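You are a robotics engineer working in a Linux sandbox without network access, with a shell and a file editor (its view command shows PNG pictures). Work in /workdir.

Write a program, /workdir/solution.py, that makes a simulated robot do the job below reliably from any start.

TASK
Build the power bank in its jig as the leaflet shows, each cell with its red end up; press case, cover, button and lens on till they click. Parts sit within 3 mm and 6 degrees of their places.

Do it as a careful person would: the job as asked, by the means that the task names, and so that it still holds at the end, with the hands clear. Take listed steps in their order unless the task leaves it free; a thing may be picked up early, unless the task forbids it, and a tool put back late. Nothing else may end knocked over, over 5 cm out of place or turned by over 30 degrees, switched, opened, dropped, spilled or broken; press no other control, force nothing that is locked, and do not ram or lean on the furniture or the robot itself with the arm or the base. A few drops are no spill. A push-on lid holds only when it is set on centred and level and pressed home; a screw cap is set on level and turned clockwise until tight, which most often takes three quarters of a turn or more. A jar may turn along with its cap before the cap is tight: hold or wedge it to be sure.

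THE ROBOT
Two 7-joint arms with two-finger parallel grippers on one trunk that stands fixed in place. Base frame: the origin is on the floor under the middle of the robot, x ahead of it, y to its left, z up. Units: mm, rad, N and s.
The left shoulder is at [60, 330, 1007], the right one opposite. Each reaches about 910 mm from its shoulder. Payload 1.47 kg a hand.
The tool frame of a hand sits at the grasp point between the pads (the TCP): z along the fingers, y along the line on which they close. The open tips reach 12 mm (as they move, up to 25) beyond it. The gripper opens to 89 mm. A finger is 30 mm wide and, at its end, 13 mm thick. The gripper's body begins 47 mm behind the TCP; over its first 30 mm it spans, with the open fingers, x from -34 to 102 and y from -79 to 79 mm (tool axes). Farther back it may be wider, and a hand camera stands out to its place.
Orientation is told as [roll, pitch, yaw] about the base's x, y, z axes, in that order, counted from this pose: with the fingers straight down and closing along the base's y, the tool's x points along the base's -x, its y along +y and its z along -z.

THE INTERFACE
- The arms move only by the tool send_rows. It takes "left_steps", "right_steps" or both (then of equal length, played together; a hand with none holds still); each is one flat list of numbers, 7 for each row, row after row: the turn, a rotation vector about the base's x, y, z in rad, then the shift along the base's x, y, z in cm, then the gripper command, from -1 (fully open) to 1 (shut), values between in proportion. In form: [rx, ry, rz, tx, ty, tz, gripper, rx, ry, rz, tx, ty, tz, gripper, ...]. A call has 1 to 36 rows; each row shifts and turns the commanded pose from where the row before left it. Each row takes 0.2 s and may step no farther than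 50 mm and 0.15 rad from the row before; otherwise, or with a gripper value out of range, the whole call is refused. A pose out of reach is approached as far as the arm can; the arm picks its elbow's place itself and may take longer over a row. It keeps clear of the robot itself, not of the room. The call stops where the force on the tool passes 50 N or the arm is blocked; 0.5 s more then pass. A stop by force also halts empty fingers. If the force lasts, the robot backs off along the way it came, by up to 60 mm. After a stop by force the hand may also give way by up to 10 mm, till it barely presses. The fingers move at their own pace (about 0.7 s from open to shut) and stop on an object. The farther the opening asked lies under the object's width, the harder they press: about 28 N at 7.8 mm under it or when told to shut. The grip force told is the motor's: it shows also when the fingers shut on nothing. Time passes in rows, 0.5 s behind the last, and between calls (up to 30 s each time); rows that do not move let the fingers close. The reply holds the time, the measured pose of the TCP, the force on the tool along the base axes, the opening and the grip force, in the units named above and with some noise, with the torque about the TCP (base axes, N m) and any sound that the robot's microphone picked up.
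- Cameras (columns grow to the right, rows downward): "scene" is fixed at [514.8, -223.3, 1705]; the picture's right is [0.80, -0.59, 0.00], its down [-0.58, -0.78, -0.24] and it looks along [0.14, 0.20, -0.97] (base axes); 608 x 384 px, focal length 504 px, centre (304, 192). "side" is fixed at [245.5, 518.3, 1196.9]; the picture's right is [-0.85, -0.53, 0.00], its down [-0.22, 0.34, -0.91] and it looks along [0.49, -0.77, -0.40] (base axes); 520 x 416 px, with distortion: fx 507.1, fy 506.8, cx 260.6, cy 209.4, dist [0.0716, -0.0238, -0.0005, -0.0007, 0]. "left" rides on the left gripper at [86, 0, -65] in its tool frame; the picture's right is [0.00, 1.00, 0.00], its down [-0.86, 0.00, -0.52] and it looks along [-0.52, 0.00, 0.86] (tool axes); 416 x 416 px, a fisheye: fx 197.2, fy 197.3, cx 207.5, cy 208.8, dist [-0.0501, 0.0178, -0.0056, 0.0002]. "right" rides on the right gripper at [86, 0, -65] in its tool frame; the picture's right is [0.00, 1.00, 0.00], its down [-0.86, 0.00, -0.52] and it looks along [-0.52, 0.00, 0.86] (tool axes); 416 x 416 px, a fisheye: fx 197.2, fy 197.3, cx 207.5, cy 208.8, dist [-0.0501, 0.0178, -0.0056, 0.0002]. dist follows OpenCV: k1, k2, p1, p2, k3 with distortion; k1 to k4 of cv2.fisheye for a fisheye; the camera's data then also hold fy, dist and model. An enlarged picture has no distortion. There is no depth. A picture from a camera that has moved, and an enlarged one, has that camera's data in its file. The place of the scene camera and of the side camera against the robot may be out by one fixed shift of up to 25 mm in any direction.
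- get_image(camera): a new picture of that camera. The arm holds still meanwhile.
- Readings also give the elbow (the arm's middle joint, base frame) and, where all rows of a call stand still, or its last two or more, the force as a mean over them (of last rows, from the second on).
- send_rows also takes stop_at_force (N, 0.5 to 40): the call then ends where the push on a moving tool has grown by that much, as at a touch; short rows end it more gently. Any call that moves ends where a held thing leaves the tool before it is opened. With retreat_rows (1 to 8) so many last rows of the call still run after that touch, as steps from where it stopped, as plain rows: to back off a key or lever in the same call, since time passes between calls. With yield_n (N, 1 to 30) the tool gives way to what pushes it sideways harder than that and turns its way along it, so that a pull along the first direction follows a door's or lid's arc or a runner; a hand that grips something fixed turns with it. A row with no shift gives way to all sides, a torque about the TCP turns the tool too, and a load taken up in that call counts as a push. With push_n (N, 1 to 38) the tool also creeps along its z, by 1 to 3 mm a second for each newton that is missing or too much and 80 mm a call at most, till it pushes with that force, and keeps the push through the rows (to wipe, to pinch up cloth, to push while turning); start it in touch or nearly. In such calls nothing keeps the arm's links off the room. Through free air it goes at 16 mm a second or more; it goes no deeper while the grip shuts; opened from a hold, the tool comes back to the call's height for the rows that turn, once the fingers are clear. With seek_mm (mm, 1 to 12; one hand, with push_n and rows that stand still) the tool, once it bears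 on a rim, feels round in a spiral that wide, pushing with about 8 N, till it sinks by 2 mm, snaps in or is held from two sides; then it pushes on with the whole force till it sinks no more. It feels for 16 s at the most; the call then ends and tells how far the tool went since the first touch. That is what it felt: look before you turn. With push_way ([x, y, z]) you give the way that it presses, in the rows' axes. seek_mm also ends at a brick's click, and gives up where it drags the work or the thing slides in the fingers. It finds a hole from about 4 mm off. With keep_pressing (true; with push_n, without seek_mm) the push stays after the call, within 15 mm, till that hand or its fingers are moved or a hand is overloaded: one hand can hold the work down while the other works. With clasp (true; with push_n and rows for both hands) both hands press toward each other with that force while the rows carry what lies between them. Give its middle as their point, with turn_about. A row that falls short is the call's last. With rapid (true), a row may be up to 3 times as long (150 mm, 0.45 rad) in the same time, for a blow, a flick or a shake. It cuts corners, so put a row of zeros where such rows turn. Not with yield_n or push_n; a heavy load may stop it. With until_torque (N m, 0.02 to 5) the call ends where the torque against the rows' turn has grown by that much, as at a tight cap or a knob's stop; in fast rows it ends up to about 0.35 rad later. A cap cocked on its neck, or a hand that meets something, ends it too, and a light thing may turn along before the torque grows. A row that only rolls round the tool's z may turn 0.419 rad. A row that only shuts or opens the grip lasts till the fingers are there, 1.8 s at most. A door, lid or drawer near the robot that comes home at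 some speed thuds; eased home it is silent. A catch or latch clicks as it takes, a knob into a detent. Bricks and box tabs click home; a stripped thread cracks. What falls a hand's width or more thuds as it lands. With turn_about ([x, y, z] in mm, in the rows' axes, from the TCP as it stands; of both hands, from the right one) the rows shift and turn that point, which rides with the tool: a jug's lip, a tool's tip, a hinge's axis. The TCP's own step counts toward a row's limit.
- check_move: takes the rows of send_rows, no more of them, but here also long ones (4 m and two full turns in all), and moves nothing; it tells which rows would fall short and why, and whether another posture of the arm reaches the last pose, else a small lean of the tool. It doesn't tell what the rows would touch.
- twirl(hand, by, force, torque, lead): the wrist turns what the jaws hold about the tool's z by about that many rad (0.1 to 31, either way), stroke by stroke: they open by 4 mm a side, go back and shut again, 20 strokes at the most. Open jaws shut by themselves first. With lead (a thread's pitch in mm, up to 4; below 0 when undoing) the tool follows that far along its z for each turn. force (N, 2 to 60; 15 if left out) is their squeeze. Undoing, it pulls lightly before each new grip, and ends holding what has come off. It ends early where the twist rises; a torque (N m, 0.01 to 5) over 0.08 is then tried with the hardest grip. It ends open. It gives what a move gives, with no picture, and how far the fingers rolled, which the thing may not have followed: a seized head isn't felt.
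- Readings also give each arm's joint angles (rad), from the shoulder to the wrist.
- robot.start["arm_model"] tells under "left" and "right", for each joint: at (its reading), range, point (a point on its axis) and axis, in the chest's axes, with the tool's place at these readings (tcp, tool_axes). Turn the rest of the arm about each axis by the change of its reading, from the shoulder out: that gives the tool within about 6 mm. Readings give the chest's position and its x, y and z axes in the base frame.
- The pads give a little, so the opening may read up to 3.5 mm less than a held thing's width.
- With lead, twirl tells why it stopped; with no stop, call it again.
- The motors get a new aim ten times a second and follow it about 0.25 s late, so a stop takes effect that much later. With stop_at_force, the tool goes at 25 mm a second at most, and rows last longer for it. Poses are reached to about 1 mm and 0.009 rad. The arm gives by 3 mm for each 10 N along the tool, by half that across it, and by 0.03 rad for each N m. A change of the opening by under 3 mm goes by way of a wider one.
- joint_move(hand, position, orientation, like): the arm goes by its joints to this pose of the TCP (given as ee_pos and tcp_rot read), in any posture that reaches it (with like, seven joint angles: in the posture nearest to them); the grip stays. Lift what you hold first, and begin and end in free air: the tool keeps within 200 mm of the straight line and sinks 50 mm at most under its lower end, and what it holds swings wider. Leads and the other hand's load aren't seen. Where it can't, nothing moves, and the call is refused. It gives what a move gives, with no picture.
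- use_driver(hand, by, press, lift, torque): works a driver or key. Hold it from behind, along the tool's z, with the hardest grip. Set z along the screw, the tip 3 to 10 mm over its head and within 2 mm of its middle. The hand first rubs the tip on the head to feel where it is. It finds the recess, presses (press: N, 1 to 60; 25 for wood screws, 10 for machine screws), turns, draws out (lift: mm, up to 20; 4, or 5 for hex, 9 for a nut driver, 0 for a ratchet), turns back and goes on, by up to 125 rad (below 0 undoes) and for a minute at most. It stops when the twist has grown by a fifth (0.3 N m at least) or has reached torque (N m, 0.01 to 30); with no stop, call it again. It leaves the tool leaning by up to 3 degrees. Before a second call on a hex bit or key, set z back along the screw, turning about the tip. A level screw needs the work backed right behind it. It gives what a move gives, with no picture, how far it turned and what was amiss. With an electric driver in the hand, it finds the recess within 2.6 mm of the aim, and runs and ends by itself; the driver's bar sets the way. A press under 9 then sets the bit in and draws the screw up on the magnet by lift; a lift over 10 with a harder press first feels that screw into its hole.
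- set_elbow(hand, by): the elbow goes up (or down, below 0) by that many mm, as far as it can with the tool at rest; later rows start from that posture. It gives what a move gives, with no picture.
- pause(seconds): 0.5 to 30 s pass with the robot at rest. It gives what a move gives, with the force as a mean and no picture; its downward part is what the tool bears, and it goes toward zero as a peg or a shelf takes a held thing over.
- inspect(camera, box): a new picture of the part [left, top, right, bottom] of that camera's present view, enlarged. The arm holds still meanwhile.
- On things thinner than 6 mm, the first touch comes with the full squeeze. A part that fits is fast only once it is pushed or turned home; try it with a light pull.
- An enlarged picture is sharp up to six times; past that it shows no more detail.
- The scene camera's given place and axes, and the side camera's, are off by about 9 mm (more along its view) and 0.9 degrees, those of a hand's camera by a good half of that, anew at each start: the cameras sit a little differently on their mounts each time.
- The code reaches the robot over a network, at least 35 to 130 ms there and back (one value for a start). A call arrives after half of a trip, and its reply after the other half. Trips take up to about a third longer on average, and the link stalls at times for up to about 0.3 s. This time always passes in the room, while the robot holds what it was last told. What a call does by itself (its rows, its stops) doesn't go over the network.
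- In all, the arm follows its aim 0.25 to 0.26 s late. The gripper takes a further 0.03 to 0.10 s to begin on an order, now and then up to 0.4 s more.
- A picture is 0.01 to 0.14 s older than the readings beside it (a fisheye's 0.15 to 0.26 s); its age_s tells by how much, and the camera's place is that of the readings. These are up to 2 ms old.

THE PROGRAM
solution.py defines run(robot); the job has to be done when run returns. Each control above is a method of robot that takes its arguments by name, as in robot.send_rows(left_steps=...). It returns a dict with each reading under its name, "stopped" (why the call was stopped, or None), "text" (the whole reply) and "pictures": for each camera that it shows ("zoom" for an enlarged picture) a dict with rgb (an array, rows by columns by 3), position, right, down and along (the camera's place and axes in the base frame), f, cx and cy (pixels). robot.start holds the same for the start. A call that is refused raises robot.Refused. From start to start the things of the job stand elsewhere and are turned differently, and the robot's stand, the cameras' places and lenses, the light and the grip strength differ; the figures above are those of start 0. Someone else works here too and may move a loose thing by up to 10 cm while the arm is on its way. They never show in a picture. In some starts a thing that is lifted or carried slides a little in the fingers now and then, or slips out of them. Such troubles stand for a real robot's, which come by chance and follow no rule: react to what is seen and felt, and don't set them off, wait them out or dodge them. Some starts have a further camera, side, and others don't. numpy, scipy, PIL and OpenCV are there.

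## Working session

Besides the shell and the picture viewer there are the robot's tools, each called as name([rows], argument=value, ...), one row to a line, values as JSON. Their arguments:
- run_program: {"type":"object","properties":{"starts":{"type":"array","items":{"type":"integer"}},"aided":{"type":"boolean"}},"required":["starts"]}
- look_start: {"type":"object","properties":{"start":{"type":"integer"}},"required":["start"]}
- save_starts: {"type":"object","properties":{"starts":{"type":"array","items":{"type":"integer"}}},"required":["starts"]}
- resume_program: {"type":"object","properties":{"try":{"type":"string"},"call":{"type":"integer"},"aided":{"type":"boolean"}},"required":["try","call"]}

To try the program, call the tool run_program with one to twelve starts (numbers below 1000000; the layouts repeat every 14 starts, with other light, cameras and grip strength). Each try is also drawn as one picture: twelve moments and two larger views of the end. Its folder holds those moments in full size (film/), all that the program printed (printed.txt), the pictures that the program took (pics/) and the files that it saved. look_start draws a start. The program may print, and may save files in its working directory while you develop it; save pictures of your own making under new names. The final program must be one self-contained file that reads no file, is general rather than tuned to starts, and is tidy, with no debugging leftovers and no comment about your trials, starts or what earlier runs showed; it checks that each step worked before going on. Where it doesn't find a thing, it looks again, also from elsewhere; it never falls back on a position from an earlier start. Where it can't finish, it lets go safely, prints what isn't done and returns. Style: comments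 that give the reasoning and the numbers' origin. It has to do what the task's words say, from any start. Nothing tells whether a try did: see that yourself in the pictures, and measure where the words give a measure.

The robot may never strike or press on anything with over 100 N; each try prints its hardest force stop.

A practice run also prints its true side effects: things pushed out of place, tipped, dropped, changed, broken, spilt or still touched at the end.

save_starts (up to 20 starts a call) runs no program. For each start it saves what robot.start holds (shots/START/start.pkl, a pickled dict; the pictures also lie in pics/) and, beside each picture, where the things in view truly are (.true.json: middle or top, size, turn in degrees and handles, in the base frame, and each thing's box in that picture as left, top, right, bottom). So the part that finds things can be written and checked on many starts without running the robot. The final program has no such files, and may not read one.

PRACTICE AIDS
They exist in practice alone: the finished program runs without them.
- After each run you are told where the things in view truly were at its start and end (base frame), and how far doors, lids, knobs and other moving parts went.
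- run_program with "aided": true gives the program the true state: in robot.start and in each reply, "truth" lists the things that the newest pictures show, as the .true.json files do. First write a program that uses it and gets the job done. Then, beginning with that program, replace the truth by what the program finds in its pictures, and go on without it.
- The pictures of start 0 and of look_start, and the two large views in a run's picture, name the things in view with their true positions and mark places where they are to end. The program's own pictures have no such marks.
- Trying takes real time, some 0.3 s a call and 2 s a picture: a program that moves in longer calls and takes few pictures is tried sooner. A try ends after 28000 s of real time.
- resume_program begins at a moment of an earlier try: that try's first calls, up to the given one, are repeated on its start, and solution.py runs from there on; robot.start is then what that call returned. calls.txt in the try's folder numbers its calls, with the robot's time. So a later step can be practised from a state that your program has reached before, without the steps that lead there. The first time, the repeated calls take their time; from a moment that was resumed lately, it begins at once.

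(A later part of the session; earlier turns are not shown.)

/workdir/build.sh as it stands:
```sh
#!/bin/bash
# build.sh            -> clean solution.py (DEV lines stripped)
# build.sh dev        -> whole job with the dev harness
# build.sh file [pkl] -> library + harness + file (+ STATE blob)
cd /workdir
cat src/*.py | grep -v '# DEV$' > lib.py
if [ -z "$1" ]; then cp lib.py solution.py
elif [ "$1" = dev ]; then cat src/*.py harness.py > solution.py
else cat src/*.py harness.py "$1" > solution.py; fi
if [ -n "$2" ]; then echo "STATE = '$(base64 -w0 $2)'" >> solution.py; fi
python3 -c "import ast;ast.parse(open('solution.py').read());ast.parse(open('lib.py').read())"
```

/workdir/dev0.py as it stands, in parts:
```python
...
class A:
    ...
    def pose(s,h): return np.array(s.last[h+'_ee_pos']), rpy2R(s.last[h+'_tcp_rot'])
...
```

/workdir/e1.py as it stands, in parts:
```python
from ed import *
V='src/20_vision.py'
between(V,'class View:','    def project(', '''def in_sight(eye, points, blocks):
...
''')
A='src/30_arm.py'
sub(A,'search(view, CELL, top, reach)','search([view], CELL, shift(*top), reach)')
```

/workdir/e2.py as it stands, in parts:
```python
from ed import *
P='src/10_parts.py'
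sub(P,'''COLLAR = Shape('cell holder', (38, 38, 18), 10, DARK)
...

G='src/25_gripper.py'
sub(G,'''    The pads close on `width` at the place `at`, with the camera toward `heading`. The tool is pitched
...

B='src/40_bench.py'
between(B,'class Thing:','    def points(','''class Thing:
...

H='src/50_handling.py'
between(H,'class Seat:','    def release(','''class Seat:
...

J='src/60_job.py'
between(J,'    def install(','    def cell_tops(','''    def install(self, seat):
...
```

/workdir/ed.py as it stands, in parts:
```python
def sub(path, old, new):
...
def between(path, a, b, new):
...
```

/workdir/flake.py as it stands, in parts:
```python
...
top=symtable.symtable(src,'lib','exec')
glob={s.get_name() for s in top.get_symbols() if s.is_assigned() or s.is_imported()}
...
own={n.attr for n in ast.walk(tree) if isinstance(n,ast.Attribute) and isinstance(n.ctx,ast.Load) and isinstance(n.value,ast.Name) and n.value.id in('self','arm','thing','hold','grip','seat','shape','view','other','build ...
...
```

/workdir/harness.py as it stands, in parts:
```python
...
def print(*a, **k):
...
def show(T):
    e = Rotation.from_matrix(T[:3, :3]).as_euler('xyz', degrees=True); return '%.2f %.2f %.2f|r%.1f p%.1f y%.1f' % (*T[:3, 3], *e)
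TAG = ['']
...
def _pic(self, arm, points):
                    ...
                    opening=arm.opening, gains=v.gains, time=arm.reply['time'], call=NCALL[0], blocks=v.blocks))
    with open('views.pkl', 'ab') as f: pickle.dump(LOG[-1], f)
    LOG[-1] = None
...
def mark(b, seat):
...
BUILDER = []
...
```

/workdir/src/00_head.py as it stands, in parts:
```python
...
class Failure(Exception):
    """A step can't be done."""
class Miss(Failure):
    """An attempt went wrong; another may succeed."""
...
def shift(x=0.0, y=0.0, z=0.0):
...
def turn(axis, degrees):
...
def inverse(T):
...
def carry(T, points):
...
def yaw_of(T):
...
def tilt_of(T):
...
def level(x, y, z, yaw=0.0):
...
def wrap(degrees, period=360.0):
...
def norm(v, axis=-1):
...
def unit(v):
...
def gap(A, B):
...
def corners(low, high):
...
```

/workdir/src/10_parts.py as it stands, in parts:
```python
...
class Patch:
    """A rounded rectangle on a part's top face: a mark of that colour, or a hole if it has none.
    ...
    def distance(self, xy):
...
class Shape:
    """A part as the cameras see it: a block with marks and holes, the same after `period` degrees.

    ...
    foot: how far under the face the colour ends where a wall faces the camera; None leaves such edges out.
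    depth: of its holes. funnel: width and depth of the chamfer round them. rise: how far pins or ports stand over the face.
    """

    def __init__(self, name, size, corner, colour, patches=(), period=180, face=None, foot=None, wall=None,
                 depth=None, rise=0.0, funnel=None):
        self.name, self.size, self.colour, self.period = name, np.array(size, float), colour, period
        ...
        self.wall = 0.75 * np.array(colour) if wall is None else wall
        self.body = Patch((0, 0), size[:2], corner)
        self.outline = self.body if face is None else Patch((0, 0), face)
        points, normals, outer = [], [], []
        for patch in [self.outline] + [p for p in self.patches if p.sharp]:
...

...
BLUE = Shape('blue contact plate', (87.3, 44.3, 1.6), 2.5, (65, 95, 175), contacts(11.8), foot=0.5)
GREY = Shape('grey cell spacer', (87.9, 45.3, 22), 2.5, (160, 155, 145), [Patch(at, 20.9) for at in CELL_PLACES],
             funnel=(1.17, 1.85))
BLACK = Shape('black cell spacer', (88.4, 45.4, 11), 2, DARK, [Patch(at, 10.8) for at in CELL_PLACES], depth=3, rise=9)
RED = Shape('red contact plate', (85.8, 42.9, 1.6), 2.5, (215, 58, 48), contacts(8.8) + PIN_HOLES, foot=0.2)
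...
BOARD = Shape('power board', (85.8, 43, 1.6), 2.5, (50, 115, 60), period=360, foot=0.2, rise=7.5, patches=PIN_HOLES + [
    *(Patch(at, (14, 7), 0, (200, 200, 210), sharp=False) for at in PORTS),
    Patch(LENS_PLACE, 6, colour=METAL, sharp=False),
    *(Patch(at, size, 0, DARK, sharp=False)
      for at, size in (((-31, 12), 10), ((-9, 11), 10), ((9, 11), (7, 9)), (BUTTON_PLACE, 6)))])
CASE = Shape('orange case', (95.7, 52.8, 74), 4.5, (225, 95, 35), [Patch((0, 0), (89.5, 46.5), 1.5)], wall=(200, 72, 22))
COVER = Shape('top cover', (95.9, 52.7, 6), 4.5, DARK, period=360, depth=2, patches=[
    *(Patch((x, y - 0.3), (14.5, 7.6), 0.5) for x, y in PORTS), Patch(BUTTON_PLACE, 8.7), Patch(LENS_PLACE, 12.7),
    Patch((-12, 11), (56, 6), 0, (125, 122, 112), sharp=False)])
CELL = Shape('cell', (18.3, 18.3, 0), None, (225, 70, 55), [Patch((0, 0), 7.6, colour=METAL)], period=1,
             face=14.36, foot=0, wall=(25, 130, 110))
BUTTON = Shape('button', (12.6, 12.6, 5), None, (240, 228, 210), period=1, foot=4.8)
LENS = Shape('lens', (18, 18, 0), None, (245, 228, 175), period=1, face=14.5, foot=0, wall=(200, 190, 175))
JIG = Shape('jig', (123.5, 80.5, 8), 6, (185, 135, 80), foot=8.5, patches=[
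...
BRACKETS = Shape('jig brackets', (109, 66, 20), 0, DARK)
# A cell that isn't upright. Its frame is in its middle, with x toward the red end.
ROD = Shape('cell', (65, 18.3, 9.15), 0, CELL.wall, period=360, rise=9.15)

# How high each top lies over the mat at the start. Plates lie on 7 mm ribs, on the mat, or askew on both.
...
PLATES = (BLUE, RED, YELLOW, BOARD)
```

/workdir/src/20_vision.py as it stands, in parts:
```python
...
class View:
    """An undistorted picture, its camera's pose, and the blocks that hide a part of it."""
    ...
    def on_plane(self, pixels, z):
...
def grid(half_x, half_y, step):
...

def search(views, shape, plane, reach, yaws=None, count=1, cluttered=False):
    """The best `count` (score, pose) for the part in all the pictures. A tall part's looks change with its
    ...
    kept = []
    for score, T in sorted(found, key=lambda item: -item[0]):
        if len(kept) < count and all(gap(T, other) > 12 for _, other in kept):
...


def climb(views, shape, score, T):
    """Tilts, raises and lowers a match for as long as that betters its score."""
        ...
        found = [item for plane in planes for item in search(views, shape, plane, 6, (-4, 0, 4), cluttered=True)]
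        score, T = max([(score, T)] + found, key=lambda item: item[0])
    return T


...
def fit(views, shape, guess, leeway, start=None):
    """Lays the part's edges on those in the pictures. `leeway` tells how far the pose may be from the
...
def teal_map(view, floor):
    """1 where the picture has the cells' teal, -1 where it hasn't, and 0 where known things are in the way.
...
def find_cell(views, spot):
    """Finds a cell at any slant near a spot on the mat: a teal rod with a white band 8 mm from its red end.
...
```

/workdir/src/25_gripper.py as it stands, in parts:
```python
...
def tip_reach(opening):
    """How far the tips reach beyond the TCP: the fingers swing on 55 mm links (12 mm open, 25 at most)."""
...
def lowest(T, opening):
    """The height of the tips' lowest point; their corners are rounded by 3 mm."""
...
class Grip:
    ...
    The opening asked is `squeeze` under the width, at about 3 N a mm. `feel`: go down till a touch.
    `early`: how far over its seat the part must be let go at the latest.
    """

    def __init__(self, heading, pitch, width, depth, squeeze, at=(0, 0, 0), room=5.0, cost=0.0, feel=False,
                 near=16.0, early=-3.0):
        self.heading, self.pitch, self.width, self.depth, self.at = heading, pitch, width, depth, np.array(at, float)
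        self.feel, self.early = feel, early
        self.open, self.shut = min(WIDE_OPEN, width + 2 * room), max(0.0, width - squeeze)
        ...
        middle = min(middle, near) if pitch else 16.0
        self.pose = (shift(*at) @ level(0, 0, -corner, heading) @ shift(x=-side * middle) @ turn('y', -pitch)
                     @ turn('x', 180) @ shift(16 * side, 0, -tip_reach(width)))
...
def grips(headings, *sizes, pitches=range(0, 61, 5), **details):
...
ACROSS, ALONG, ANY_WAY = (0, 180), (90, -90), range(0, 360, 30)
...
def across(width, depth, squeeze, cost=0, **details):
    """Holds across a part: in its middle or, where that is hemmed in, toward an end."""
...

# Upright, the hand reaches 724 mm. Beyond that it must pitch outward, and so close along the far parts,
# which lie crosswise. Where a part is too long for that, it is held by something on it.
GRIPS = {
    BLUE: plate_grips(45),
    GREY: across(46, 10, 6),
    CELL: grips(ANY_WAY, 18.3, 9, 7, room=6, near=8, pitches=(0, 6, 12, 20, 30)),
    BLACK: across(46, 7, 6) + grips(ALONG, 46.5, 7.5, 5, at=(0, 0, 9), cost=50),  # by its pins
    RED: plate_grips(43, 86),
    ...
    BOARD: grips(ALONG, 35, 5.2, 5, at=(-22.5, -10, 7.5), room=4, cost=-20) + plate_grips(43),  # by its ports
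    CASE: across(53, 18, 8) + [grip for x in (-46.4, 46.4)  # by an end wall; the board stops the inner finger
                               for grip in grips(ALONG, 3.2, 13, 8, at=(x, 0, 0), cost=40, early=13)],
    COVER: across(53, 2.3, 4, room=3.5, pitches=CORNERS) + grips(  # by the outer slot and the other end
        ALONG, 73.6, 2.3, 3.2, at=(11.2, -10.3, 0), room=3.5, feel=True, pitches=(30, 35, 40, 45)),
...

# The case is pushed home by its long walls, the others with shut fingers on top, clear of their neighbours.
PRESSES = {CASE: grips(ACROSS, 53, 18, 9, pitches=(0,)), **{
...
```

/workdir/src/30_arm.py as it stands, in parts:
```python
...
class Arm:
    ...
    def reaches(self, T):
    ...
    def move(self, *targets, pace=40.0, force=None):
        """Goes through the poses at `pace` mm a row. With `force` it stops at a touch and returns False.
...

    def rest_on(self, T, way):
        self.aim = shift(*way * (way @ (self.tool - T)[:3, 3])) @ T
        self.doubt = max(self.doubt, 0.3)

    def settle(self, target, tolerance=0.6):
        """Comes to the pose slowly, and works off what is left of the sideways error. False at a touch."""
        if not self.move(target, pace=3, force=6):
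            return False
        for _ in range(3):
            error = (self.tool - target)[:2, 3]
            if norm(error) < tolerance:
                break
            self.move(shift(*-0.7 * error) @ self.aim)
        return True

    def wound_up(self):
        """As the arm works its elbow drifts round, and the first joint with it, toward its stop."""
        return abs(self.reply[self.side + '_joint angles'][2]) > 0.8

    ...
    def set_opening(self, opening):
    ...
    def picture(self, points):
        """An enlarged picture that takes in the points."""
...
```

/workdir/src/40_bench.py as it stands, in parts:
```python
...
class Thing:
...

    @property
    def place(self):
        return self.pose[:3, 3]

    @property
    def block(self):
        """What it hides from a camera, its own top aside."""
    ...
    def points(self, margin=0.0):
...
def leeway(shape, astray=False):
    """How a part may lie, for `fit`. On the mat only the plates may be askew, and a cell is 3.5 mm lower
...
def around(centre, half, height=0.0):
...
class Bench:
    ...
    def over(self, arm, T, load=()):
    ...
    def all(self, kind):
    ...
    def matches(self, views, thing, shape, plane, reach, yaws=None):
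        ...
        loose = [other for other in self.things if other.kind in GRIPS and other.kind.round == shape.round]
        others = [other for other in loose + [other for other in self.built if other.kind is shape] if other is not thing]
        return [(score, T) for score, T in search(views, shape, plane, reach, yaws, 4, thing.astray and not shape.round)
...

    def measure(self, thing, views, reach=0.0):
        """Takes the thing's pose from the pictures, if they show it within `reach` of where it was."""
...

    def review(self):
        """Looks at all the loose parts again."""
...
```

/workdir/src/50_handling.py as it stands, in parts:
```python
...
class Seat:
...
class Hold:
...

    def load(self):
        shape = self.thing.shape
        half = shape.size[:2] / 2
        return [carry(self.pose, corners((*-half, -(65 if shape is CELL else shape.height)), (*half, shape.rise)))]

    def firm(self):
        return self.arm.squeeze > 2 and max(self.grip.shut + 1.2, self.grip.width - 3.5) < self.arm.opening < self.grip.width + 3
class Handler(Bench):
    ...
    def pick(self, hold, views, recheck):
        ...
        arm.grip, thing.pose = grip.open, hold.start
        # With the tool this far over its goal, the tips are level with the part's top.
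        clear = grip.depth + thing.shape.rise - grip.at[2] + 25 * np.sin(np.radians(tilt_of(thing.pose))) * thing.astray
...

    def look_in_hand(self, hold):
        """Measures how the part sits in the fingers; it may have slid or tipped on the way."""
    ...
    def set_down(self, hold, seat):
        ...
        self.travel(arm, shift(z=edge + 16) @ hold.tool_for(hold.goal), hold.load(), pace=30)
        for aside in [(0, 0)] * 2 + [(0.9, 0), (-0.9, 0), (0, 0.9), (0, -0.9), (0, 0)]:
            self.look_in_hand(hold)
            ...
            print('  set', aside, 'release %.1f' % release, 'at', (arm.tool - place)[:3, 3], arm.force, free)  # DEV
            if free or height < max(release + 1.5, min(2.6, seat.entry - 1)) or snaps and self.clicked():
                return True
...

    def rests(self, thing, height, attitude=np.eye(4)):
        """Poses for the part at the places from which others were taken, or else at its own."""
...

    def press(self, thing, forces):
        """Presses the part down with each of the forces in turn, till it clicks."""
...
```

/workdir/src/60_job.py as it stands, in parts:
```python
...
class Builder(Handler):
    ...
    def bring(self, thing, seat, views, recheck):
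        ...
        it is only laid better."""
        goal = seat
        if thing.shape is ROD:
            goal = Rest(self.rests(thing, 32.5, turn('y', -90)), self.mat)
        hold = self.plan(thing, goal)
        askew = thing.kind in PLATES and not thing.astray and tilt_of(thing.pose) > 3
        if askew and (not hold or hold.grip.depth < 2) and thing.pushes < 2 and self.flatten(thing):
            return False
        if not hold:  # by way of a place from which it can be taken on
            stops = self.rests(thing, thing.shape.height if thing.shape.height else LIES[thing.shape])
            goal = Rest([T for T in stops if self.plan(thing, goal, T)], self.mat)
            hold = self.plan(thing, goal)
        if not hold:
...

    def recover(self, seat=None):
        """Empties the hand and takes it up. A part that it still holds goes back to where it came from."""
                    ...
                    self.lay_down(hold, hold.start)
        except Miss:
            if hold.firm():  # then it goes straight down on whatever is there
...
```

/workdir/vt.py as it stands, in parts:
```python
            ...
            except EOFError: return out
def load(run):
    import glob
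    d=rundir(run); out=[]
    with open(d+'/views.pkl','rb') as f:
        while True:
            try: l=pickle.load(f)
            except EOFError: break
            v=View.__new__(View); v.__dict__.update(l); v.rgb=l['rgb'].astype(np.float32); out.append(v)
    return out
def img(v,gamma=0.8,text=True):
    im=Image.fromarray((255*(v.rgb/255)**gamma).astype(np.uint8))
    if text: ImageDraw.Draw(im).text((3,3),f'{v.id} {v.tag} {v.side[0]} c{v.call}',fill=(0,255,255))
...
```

```bash
cd /workdir && cp -r src src_030 && cat > e6.py <<'EOF'
from ed import *
# ---- parts
sub('src/10_parts.py', '''    depth: of its holes. funnel: width and depth of the chamfer round them. rise: how far pins or ports stand over the face.
    """
''', '''    depth: of its holes. funnel: width and depth of the chamfer round them. rise: how far pins or ports stand over the face.
    tall: how far the part reaches under its face, where that is more than the block that is drawn.
    """
''')
sub('src/10_parts.py', "depth=None, rise=0.0, funnel=None):", "depth=None, rise=0.0, funnel=None, tall=None):")
sub('src/10_parts.py', "        self.body = Patch((0, 0), size[:2], corner)\n", """        self.body = Patch((0, 0), size[:2], corner)
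        self.box = corners((*-self.body.half, -(tall or self.height)), (*self.body.half, rise))
""")
sub('src/10_parts.py', "face=14.36, foot=0, wall=(25, 130, 110))", "face=14.36, foot=0, wall=(25, 130, 110), tall=65)")
sub('src/10_parts.py', "period=1, foot=4.8)", "period=1, foot=4.8, tall=8)")
sub('src/10_parts.py', "foot=0, wall=(200, 190, 175))", "foot=0, wall=(200, 190, 175), tall=8)")
sub('src/10_parts.py', """# A cell that isn't upright. Its frame is in its middle, with x toward the red end.
ROD = Shape('cell', (65, 18.3, 9.15), 0, CELL.wall, period=360, rise=9.15)
""", """
# How parts look that have fallen over. A lying cell's frame is in its middle, with x toward the red end.
ROD = Shape('cell', (65, 18.3, 9.15), 0, CELL.wall, period=360, rise=9.15)
FLAT_CASE = Shape('orange case', (95.7, 74, 52.8), 1, CASE.colour, wall=CASE.wall)
BACKS = {}
FALLEN = {CASE: FLAT_CASE, **BACKS}
""")
# ---- gripper
sub('src/25_gripper.py', """    `early`: how far over its seat the part must be let go at the latest.
""", """    `early`: how far over its seat the part must be let go at the latest.
    `face`: the frame in which all this is told, where the hand comes at a side of the part and not at its top.
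""")
sub('src/25_gripper.py', """near=16.0, early=-3.0):""", """near=16.0, early=-3.0, face=np.eye(4)):""")
sub('src/25_gripper.py', "self.feel, self.early = feel, early", "self.feel, self.early, self.face = feel, early, face")
sub('src/25_gripper.py', "self.pose = (shift(*at) @ level", "self.pose = (face @ shift(*at) @ level")
sub('src/25_gripper.py', """# Upright, the hand reaches 724 mm.""", '''def wall_grips(**details):
    """Holds on an end wall of the case. The board stops the inner finger 13 mm short of the seat."""
    return [grip for x in (-46.4, 46.4) for grip in grips(ALONG, 3.2, 13, 8, at=(x, 0, 0), cost=40, early=13, **details)]


# Upright, the hand reaches 724 mm.''')
between('src/25_gripper.py', "    CASE: across(53, 18, 8)", "    COVER: across(53", """    CASE: across(53, 18, 8) + wall_grips(),
    FLAT_CASE: [grip for side in (1, -1) for grip in wall_grips(face=shift(0, 37 * side, -26.4) @ turn('x', -90 * side))],
""")
sub('src/25_gripper.py', """# The case is pushed home""", """# The attitudes in which a fallen part is let go to come upright. The hand can't turn a plate by 180 degrees
# close to the mat; from 115 it topples the rest of the way.
RIGHTING = {ROD: [turn('y', -90)], FLAT_CASE: [turn('x', 90), turn('x', -90)],
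            **{back: [turn('y', 115), turn('y', -115)] for back in BACKS.values()}}

# The case is pushed home""")
# ---- arm
between('src/30_arm.py', "    def rest_on(self", "    def wound_up(self)", '''    def rest_on(self, T, way):
        self.aim = shift(*way * (way @ (self.tool - T)[:3, 3])) @ T
        self.doubt = max(self.doubt, 0.3)

    def settle(self, target):
        """Comes to the pose slowly. A third of the error that is left then tends to last, and is worked off.
        False at a touch."""
        if not self.move(target, pace=3, force=6):
            return False
        for _ in range(3):
            error = (self.tool - target)[:2, 3]
            if norm(error) < 0.6:
                break
            self.aim = shift(*error / 3) @ self.aim
            self.move(target)
        return True

''')
# ---- bench
sub('src/40_bench.py', "[other for other in self.built if other.kind is shape]", "[other for other in self.built if other.kind in (shape, BUTTON)]")
between('src/40_bench.py', "    def measure(self", "    def review(self)", '''    def measure(self, thing, views, reach=0.0, least=0.5):
        """Takes the thing's pose from the pictures, if they show it within `reach` of where it was, and
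        with at least that share of its edges."""
        shape = thing.shape
        guess = start = thing.pose
        if not thing.astray:
            guess = self.on_mat(shape, thing.place) @ turn('z', yaw_of(thing.pose))
        if reach:
            found = self.matches(views, thing, shape, guess, reach, (0,) if shape.round else np.arange(-15, 16, 7.5))
            if not found or found[0][0] < 0.35:
                return False
            guess = start = found[0][1]
        exact, quality = fit(views, shape, guess, leeway(shape, thing.astray), start=start)
        if quality > least:
            thing.pose = exact
        return quality > least

    def locate(self, thing):
        """Measures a part from above; if it has gone, finds it again. Gives the pictures."""
        if not thing.astray:
            view = self.go_and_see(self.nearer(thing.place), thing.points(14), 170)
            # A spacer that has moved still shows 70 % of its edges one row of holes off.
            if self.measure(thing, [view], reach=12, least=0.5 if thing.shape.round else 0.76):
                return [view]
        thing.astray, tried = True, []
        self.things.remove(thing)
        try:
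            for spot in itertools.chain([thing.place], [top.place for top in self.built[-1:]], self.glimpses(thing)):
                if all(norm((spot - other)[:2]) > 40 for other in tried):
                    tried.append(spot)
                    if views := self.track_down(thing, spot):
                        return views
        finally:
            self.things.append(thing)
        raise Failure(f'the {thing.kind.name} was not found')

    def glimpses(self, thing):
        """Places on the mat where the pictures show something like the part."""
        for view, centre, reach in self.overviews():
            if thing.kind is CELL:
                labels, _ = ndimage.label(ndimage.binary_opening(teal_map(view, self.mat) > 0, iterations=2))
                areas = np.bincount(labels.ravel()) * (gap(view.camera, shift(*centre)) / view.f) ** 2
                for label in np.argsort(-areas)[1:3]:
                    spot = view.on_plane(np.argwhere(labels == label).mean(0)[::-1], self.mat + 25)[0]
                    if areas[label] > 80 and abs(spot - centre).max() < reach + 30:
                        yield spot
            else:
                found = [match for shape in thing.looks
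                         for match in self.matches([view], thing, shape, shift(*centre + (0, 0, shape.height + 5)), reach)]
                yield from (T[:3, 3] for score, T in best_first(found)[:3] if score > 0.25)

    def track_down(self, thing, spot):
        """Seeks the part at any height near the spot, then makes sure of it from close by. Gives those pictures."""
        spot = np.r_[spot[:2], self.mat]
        views = self.all_round(self.nearer(spot), around(spot + (0, 0, 70), 85, 70), 200)
        if not self.examine(thing, views, spot, 60, range(2, 116, 7)):
            return None
        views = self.all_round(self.nearer(thing.place), thing.points(28), 170)
        return views if self.examine(thing, views, thing.place, 26, (-5, 0, 5)) else None

    def examine(self, thing, views, spot, reach, heights):
        """Takes from the pictures the pose of a part within `reach` of the spot, at about one of those heights over it."""
        if thing.kind is CELL:
            score, middle, way = find_cell(views, np.r_[spot[:2], self.mat])
            print('  rod %.2f' % score, middle - (0, 0, self.mat), way)  # DEV
            if score > 0.35 and way[2] < 0.985:
                middle[2] = max(middle[2], self.mat + 32.5 * abs(way[2]) + 9.15 * norm(way[:2]))  # no part is in the mat
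                side = unit(np.cross((0, 0, 1), way))
                thing.shape, thing.pose = ROD, pose(middle, np.c_[way, side, np.cross(way, side)])
                return True
            # Among others of its kind, an upright cell may show nothing but its top.
            spot, heights = np.r_[spot[:2], self.mat], (65, 68.5, 72, 78.6, 84, 92, 100)
        found = [(score, T, shape) for shape in thing.looks for z in heights
                 for score, T in self.matches(views, thing, shape, shift(*spot + (0, 0, z)), reach)[:2]]
        tried, best = [], 0.95
        for score, T, shape in best_first(found):
            if score < (0.35 if shape.round else 0.2) or len(tried) == 4 or best > score + 1:
                break
            if all(other is not shape or norm((T - there)[:2, 3]) > 12 for other, there in tried):
                tried.append((shape, T))
                if not shape.round:
                    score, T = climb(views, shape, score, T)
                # Only the part itself has its edges where all three pictures want them.
                T, quality = fit(views, shape, T, leeway(shape, True))
                print('  examine', 'front' if shape is thing.kind else 'FALLEN', '%.2f %.2f' % (score, quality), show(T), 'views', [view.id for view in views])  # DEV
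                if quality > 0.55 and score + quality > best:
                    thing.shape, thing.pose, best = shape, T, score + quality
        return best > 0.95

''')
sub('src/40_bench.py', '''    @property
    def block(self):''', '''    @property
    def looks(self):
        return [self.kind, FALLEN[self.kind]] if self.kind in FALLEN else [self.kind]

    @property
    def block(self):''')
sub('src/40_bench.py', "in sorted(found, key=lambda item: -item[0]):", "in best_first(found):")
sub('src/20_vision.py', "in sorted(found, key=lambda item: -item[0]):", "in best_first(found):")
sub('src/20_vision.py', "def search(views", '''def best_first(found):
    return sorted(found, key=lambda item: -item[0])


def search(views''')
sub('src/20_vision.py', """        score, T = max([(score, T)] + found, key=lambda item: item[0])
    return T
""", """        score, T = best_first([(score, T)] + found)[0]
    return score, T
""")
# ---- handling
between('src/50_handling.py', "    def load(self):", "    def firm(self)", '''    def load(self):
        return [carry(self.pose, self.thing.shape.box)]

''')
between('src/50_handling.py', "        # With the tool this far over its goal", "    def look_in_hand", '''        # The hand comes from above, or into a lying case from the side. With the tool `clear` short of its goal,
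        # the tips are level with the part.
        out = thing.pose[:3, :3] @ grip.face[:3, 2] if thing.shape is FLAT_CASE else np.array([0, 0, 1.0])
        clear = grip.depth + thing.shape.rise - grip.at[2] + 25 * np.sin(np.radians(tilt_of(thing.pose))) * thing.astray
        self.descend(arm, shift(*out * (clear + 12)) @ thing.pose @ grip.pose)
        if thing.shape is thing.kind and not self.hidden(thing, arm, arm.tool):
            close_view = self.picture(arm, thing.points(8))
            if not self.measure(thing, [close_view]) or gap(hold.start, thing.pose) > 3:
                thing.pose = hold.start
                if recheck:
                    raise Miss(f'the {thing.shape.name} is not where it was seen')
            elif views:
                self.measure(thing, views + [close_view])
        target = thing.pose @ grip.pose
        thing.bad_grips.append(grip)  # till it has proved good
        # The tips come down in an arc as they close. Where they must graze the mat, or sit in a slot, they
        # feel for it first; then they rise by a little less than the arc, so that they end in touch.
        arc = (tip_reach(grip.width) - tip_reach(grip.open)) * -(out @ target[:3, 2])
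        feel = grip.feel or lowest(target, grip.width) < self.mat + 1.2
        if not arm.settle(shift(*out * (clear + 2)) @ target):
            raise Miss('something was in the way of the hand')
        if not arm.move(shift(z=-arc - 2 if feel else 0) @ target, pace=0.8 if feel else 2, force=2.5 if feel else 3.5):
            if grip.depth - arc - out @ (arm.tool - target)[:3, 3] < (0.7 if grip.depth > 2 else -0.5):
                raise Miss(f'a finger landed before it got round the {thing.shape.name}')
            arm.move(shift(*out * max(0.0, arc - 0.5)) @ arm.aim)
        arm.set_opening(grip.shut)
        print('  closed', arm.opening, arm.squeeze, arm.force, 'off', (arm.tool - target)[:3, 3])  # DEV
        hold.pose = inverse(arm.tool) @ thing.pose
        if not hold.firm():
            raise Miss(f'the fingers did not get the {thing.shape.name}')
        self.holding, thing.bad_grips = hold, []
        if thing.kind in (GREY, BLACK, CASE):
            self.vacant.append(thing.first[:2])
        arm.move(shift(z=25 if thing.shape is CELL else 12) @ arm.aim, pace=5)

''')
sub('src/50_handling.py', "[(0, 0)] * 2 + [(0.9, 0), (-0.9, 0), (0, 0.9), (0, -0.9), (0, 0)]:", "[(0, 0)] * 2 + [(0.9, 0), (-0.9, 0), (0, 0.9), (0, -0.9), *itertools.product((1.2, -1.2), repeat=2)]:")
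sub('src/50_handling.py', "if free or height < max(", "if free and norm(arm.force) < 2.5 or height < max(")
between('src/50_handling.py', "    def rests(self", "    def press(self", '''    def rests(self, thing, attitudes=(np.eye(4),), drops=(0,)):
        """Poses for the part on the mat, or one of the `drops` over it, at the places from which the spacers and
        the case were taken, or else at its own."""
        others = [other for other in self.things + self.built if other is not thing]
        places = {tuple(place) for place in self.vacant or [thing.first[:2]]}
        poses = []
        for attitude in attitudes:
            box = carry(attitude, thing.shape.box)
            low, high = box.min(0), box.max(0)
            footprint = np.pad(grid(*(high - low)[:2] / 2 + 3, 4).reshape(-1, 2), ((0, 0), (0, 1)))
            for place, yaw in itertools.product(places, range(0, 360, 30)):
                T = level(*place, self.mat, yaw)
                if all(other.distance(carry(T, footprint)).min() > 0 for other in others):
                    poses += [T @ shift(*-(low + high)[:2] / 2, drop - low[2]) @ attitude for drop in drops]
        return poses

''')
# ---- job
between('src/60_job.py', "        goal = seat\n", "        if not hold:\n            raise", '''        goal = seat
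        if thing.shape in RIGHTING:
            goal = Rest(self.rests(thing, RIGHTING[thing.shape], (0, 20) if thing.shape in BACKS.values() else (0,)), self.mat)
        hold = self.plan(thing, goal)
        askew = thing.shape in PLATES and norm(thing.place - thing.first) < 25 and tilt_of(thing.pose) > 3
        if askew and (not hold or hold.grip.depth < 2) and thing.pushes < 2 and self.flatten(thing):
            return False
        if not hold:  # by way of a place from which it can be taken on
            goal = Rest([T for T in self.rests(thing) if self.plan(thing, goal, T)], self.mat)
            hold = self.plan(thing, goal)
''')
between('src/60_job.py', "    def recover(self", "        except Miss:", '''    def put_back(self, hold):
        """Sets a part down where it came from or, if it had fallen there, at a free place."""
        arm, thing = hold.arm, hold.thing
        hold.goal = hold.start
        if thing.shape is CELL and self.set_down(hold, Seat(CELL, hold.start, 14)):  # into its holder
            return self.let_go()
        free = [T for T in (self.rests(thing) if thing.astray else ()) if arm.reaches(hold.tool_for(T)) and self.clearance(
            hold.tool_for(T), hold.grip, [other for other in self.things + self.built if other is not thing]) > 1]
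        return self.lay_down(hold, min(free, key=lambda T: abs(wrap(yaw_of(T) - yaw_of(hold.start))), default=hold.start))

    def recover(self, seat=None):
        """Empties the hand and takes it up."""
        arm, hold = self.active, self.holding
        try:
            if hold and hold.firm():
                self.put_back(hold)
''')
# ---- harness
sub('harness.py', "with open('views.pkl', 'ab') as f", "with open('views_%03d.pkl' % (v.id // 50), 'ab') as f")
sub('harness.py', "e = Rotation.from_matrix(T[:3, :3]).as_euler('xyz', degrees=True); return", "e = Rotation.from_matrix((T @ turn('y', 0.01))[:3, :3]).as_euler('xyz', degrees=True); return")
between('vt.py', "def load(run):", "def img(", '''def load(run):
    import glob
    d=rundir(run); out=[]
    for name in sorted(glob.glob(d+'/views*.pkl')):
      with open(name,'rb') as f:
        while True:
            try: l=pickle.load(f)
            except EOFError: break
            v=View.__new__(View); v.__dict__.update(l); v.rgb=l['rgb'].astype(np.float32); out.append(v)
    return out
''')
EOF
python3 e6.py && cat > d14.py <<'EOF'
def _turn_all(self):
    BUILDER.append(self)
    self.vacant = [self.all(GREY)[0].first[:2]]
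    order = [GREY, BLACK, RED, COVER, BLUE, BOARD, BUTTON, LENS, CASE]
    for kind in order:
        th = self.all(kind)[0]; mark(self, Seat(kind, th.pose, 0))
        try:
            views = self.locate(th)
            att = [turn('x', 90), turn('x', -90)] if kind is CASE else [turn('y', a) for a in ((135, -135) if kind is GREY else (115, -115))]
            self.vacant = [th.first[:2]] + ([self.all(k)[0].first[:2] for k in (GREY, BLACK)] if kind.round else [])
            if kind is COVER: self.vacant += [th.first[:2] - (x, y) for x in (0, 30) for y in (-30, 30)]
            if kind.round: GRIPS[kind] = grips(ANY_WAY, GRIPS[kind][0].width, GRIPS[kind][0].depth, 7, room=3.5, near=3, pitches=range(40, 61, 5))
            goal = Rest(self.rests(th, att, (0,) if kind is CASE else (0, 20, 40, 55)), self.mat)
            hold = self.plan(th, goal)
            if not hold: print('no hold', len(goal.poses)); continue
            print('  plan', hold.arm.side, 'w', hold.grip.width, 'depth', hold.grip.depth, 'pitch', hold.grip.pitch, 'at', hold.grip.at, 'tilt %.0f %.0f' % (tilt_of(hold.start @ hold.grip.pose), tilt_of(hold.goal @ hold.grip.pose)), show(hold.start), '->', show(hold.goal))
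            self.pick(hold, views, False)
            self.lay_down(hold, hold.goal)
            p = np.r_[th.place[:2], self.mat + 20]
            vs = self.all_round(self.nearer(p), around(p, 60, 20), 170); print('  views', [v.id for v in vs])
            th.pose = level(*p[:2], self.mat + (53 if kind is CASE else 22 if kind is GREY else 8), yaw_of(hold.goal))
        except Miss as m:
            print('miss', m); self.recover()
Builder.steps = _turn_all
EOF
./build.sh d14.py && python3 flake.py | grep -v "unused local"
```

```text
unused globals {'run'}
unused methods ['scores', 'correlate', 'spectrum', 'look', 'misses']
unused attrs {'pitch'}
unknown attrs set()
long lines [(434, 134), (1083, 132), (1382, 131)]
```

run_program(starts=[19,26])

```text
start 19: the program ran to its end; ended at 396 s after 193 calls; force stops 0; side effects: none; picture: runs/031_start19/film.png
truly, at the start (base frame, mm): blue contact plate middle [557.0, 57.0, 744.0], turned -85.0 degrees; grey cell spacer middle [566.0, -299.0, 748.0], turned -94.0 degrees; round cell middle [726.0, -49.0, 773.0], turned -86.0 degrees; round cell middle [729.0, -99.0, 773.0], turned -86.0 degrees; round cell middle [732.0, -149.0, 773.0], turned -86.0 degrees; round cell middle [735.0, -199.0, 773.0], turned -86.0 degrees; round cell middle [678.0, -52.0, 773.0], turned -86.0 degrees; round cell middle [681.0, -102.0, 773.0], turned -86.0 degrees; round cell middle [684.0, -152.0, 773.0], turned -86.0 degrees; round cell middle [687.0, -202.0, 773.0], turned -86.0 degrees; black cell spacer middle [645.0, 56.0, 747.0], turned -99.0 degrees; red contact plate middle [649.0, -301.0, 745.0], turned -102.0 degrees; insulating plate middle [733.0, 66.0, 745.0], turned -77.0 degrees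; power board middle [844.0, -25.0, 747.0], turned -81.0 degrees; orange case middle [765.0, -301.0, 774.0], turned -93.0 degrees; top cover middle [804.0, -148.0, 740.0], turned -74.0 degrees
truly, at the end (base frame, mm): blue contact plate middle [558.0, 59.0, 744.0], turned -97.0 degrees; grey cell spacer middle [566.0, -299.0, 748.0], turned -94.0 degrees; round cell middle [726.0, -49.0, 773.0], turned -86.0 degrees; round cell middle [729.0, -99.0, 773.0], turned -86.0 degrees; round cell middle [732.0, -149.0, 773.0], turned -86.0 degrees; round cell middle [735.0, -199.0, 773.0], turned -86.0 degrees; round cell middle [678.0, -52.0, 773.0], turned -86.0 degrees; round cell middle [681.0, -102.0, 773.0], turned -86.0 degrees; round cell middle [684.0, -152.0, 773.0], turned -86.0 degrees; round cell middle [687.0, -202.0, 773.0], turned -86.0 degrees; black cell spacer middle [611.0, 31.0, 747.0], turned 34.0 degrees; red contact plate middle [649.0, -264.0, 743.0], turned 90.0 degrees; insulating plate middle [733.0, 66.0, 745.0], turned -77.0 degrees; power board middle [844.0, -25.0, 747.0], turned -81.0 degrees; orange case middle [763.0, -299.0, 764.0], turned 177.0 degrees; top cover middle [804.0, -148.0, 740.0], turned -74.0 degrees
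The power bank is built.

start 26: the program ran to its end; ended at 411 s after 196 calls; force stops 0; side effects: none; picture: runs/031_start26/film.png
truly, at the start (base frame, mm): blue contact plate middle [573.0, 58.0, 745.0], turned -82.0 degrees; grey cell spacer middle [569.0, -294.0, 748.0], turned -109.0 degrees; round cell middle [711.0, -41.0, 773.0], turned -93.0 degrees; round cell middle [709.0, -91.0, 773.0], turned -93.0 degrees; round cell middle [707.0, -141.0, 773.0], turned -93.0 degrees; round cell middle [705.0, -191.0, 773.0], turned -93.0 degrees; round cell middle [663.0, -39.0, 773.0], turned -93.0 degrees; round cell middle [661.0, -89.0, 773.0], turned -93.0 degrees; round cell middle [659.0, -139.0, 773.0], turned -93.0 degrees; round cell middle [657.0, -189.0, 773.0], turned -93.0 degrees; black cell spacer middle [653.0, 54.0, 747.0], turned -80.0 degrees; red contact plate middle [649.0, -296.0, 745.0], turned -100.0 degrees; insulating plate middle [728.0, 69.0, 744.0], turned -83.0 degrees; power board middle [775.0, -59.0, 742.0], turned -75.0 degrees; orange case middle [764.0, -295.0, 774.0], turned -87.0 degrees; top cover middle [846.0, -195.0, 740.0], turned -94.0 degrees
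truly, at the end (base frame, mm): blue contact plate middle [553.0, 31.0, 743.0], turned 81.0 degrees; grey cell spacer middle [569.0, -294.0, 748.0], turned -109.0 degrees; round cell middle [711.0, -41.0, 773.0], turned -93.0 degrees; round cell middle [709.0, -91.0, 773.0], turned -93.0 degrees; round cell middle [707.0, -141.0, 773.0], turned -93.0 degrees; round cell middle [705.0, -191.0, 773.0], turned -93.0 degrees; round cell middle [663.0, -39.0, 773.0], turned -93.0 degrees; round cell middle [661.0, -89.0, 773.0], turned -93.0 degrees; round cell middle [659.0, -139.0, 773.0], turned -93.0 degrees; round cell middle [657.0, -189.0, 773.0], turned -93.0 degrees; black cell spacer middle [627.0, 7.0, 749.0], turned -6.0 degrees; red contact plate middle [633.0, -262.0, 743.0], turned 114.0 degrees; insulating plate middle [728.0, 69.0, 744.0], turned -83.0 degrees; power board middle [775.0, -59.0, 742.0], turned -75.0 degrees; orange case middle [763.0, -293.0, 764.0], turned 177.0 degrees; top cover middle [846.0, -195.0, 740.0], turned -94.0 degrees
The power bank is built.
```

```bash
cd /workdir && ls && wc -l src/*
```

```text
build.sh
bx.sh
cal0.py
cal1.py
cal_s0.pkl
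d1.py
d10.py
d11.py
d12.py
d13.py
d14.py
d2.py
d3.py
d4.py
d5.py
d6.py
d7.py
d8.py
d9.py
dev0.py
drop1.py
e1.py
e2.py
e3.py
e4.py
e5.py
e6.py
ed.py
exp.py
flake.py
fo.py
harness.py
lay.py
lib.py
m1.py
mont.py
ortho.py
pics
refit.py
runs
shots
solution.py
src
src_027
src_030
st.py
start0
sv.py
t1.py
t10.py
t11.py
t12.py
t13.py
t14.py
t15.py
t16.py
t17.py
t18.py
t19.py
t2.py
t20.py
t21.py
t22.py
t23.py
t24.py
t25.py
t26.py
t27.py
t3.py
t4.py
t5.py
t6.py
t7.py
t8.py
t9.py
vt.py
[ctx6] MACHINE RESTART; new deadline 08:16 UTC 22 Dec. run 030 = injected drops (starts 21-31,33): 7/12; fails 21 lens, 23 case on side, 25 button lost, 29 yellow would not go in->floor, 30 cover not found
   88 src/00_head.py
  133 src/10_parts.py
  302 src/20_vision.py
  142 src/25_gripper.py
  193 src/30_arm.py
  329 src/40_bench.py
  287 src/50_handling.py
  175 src/60_job.py
 1649 total
```

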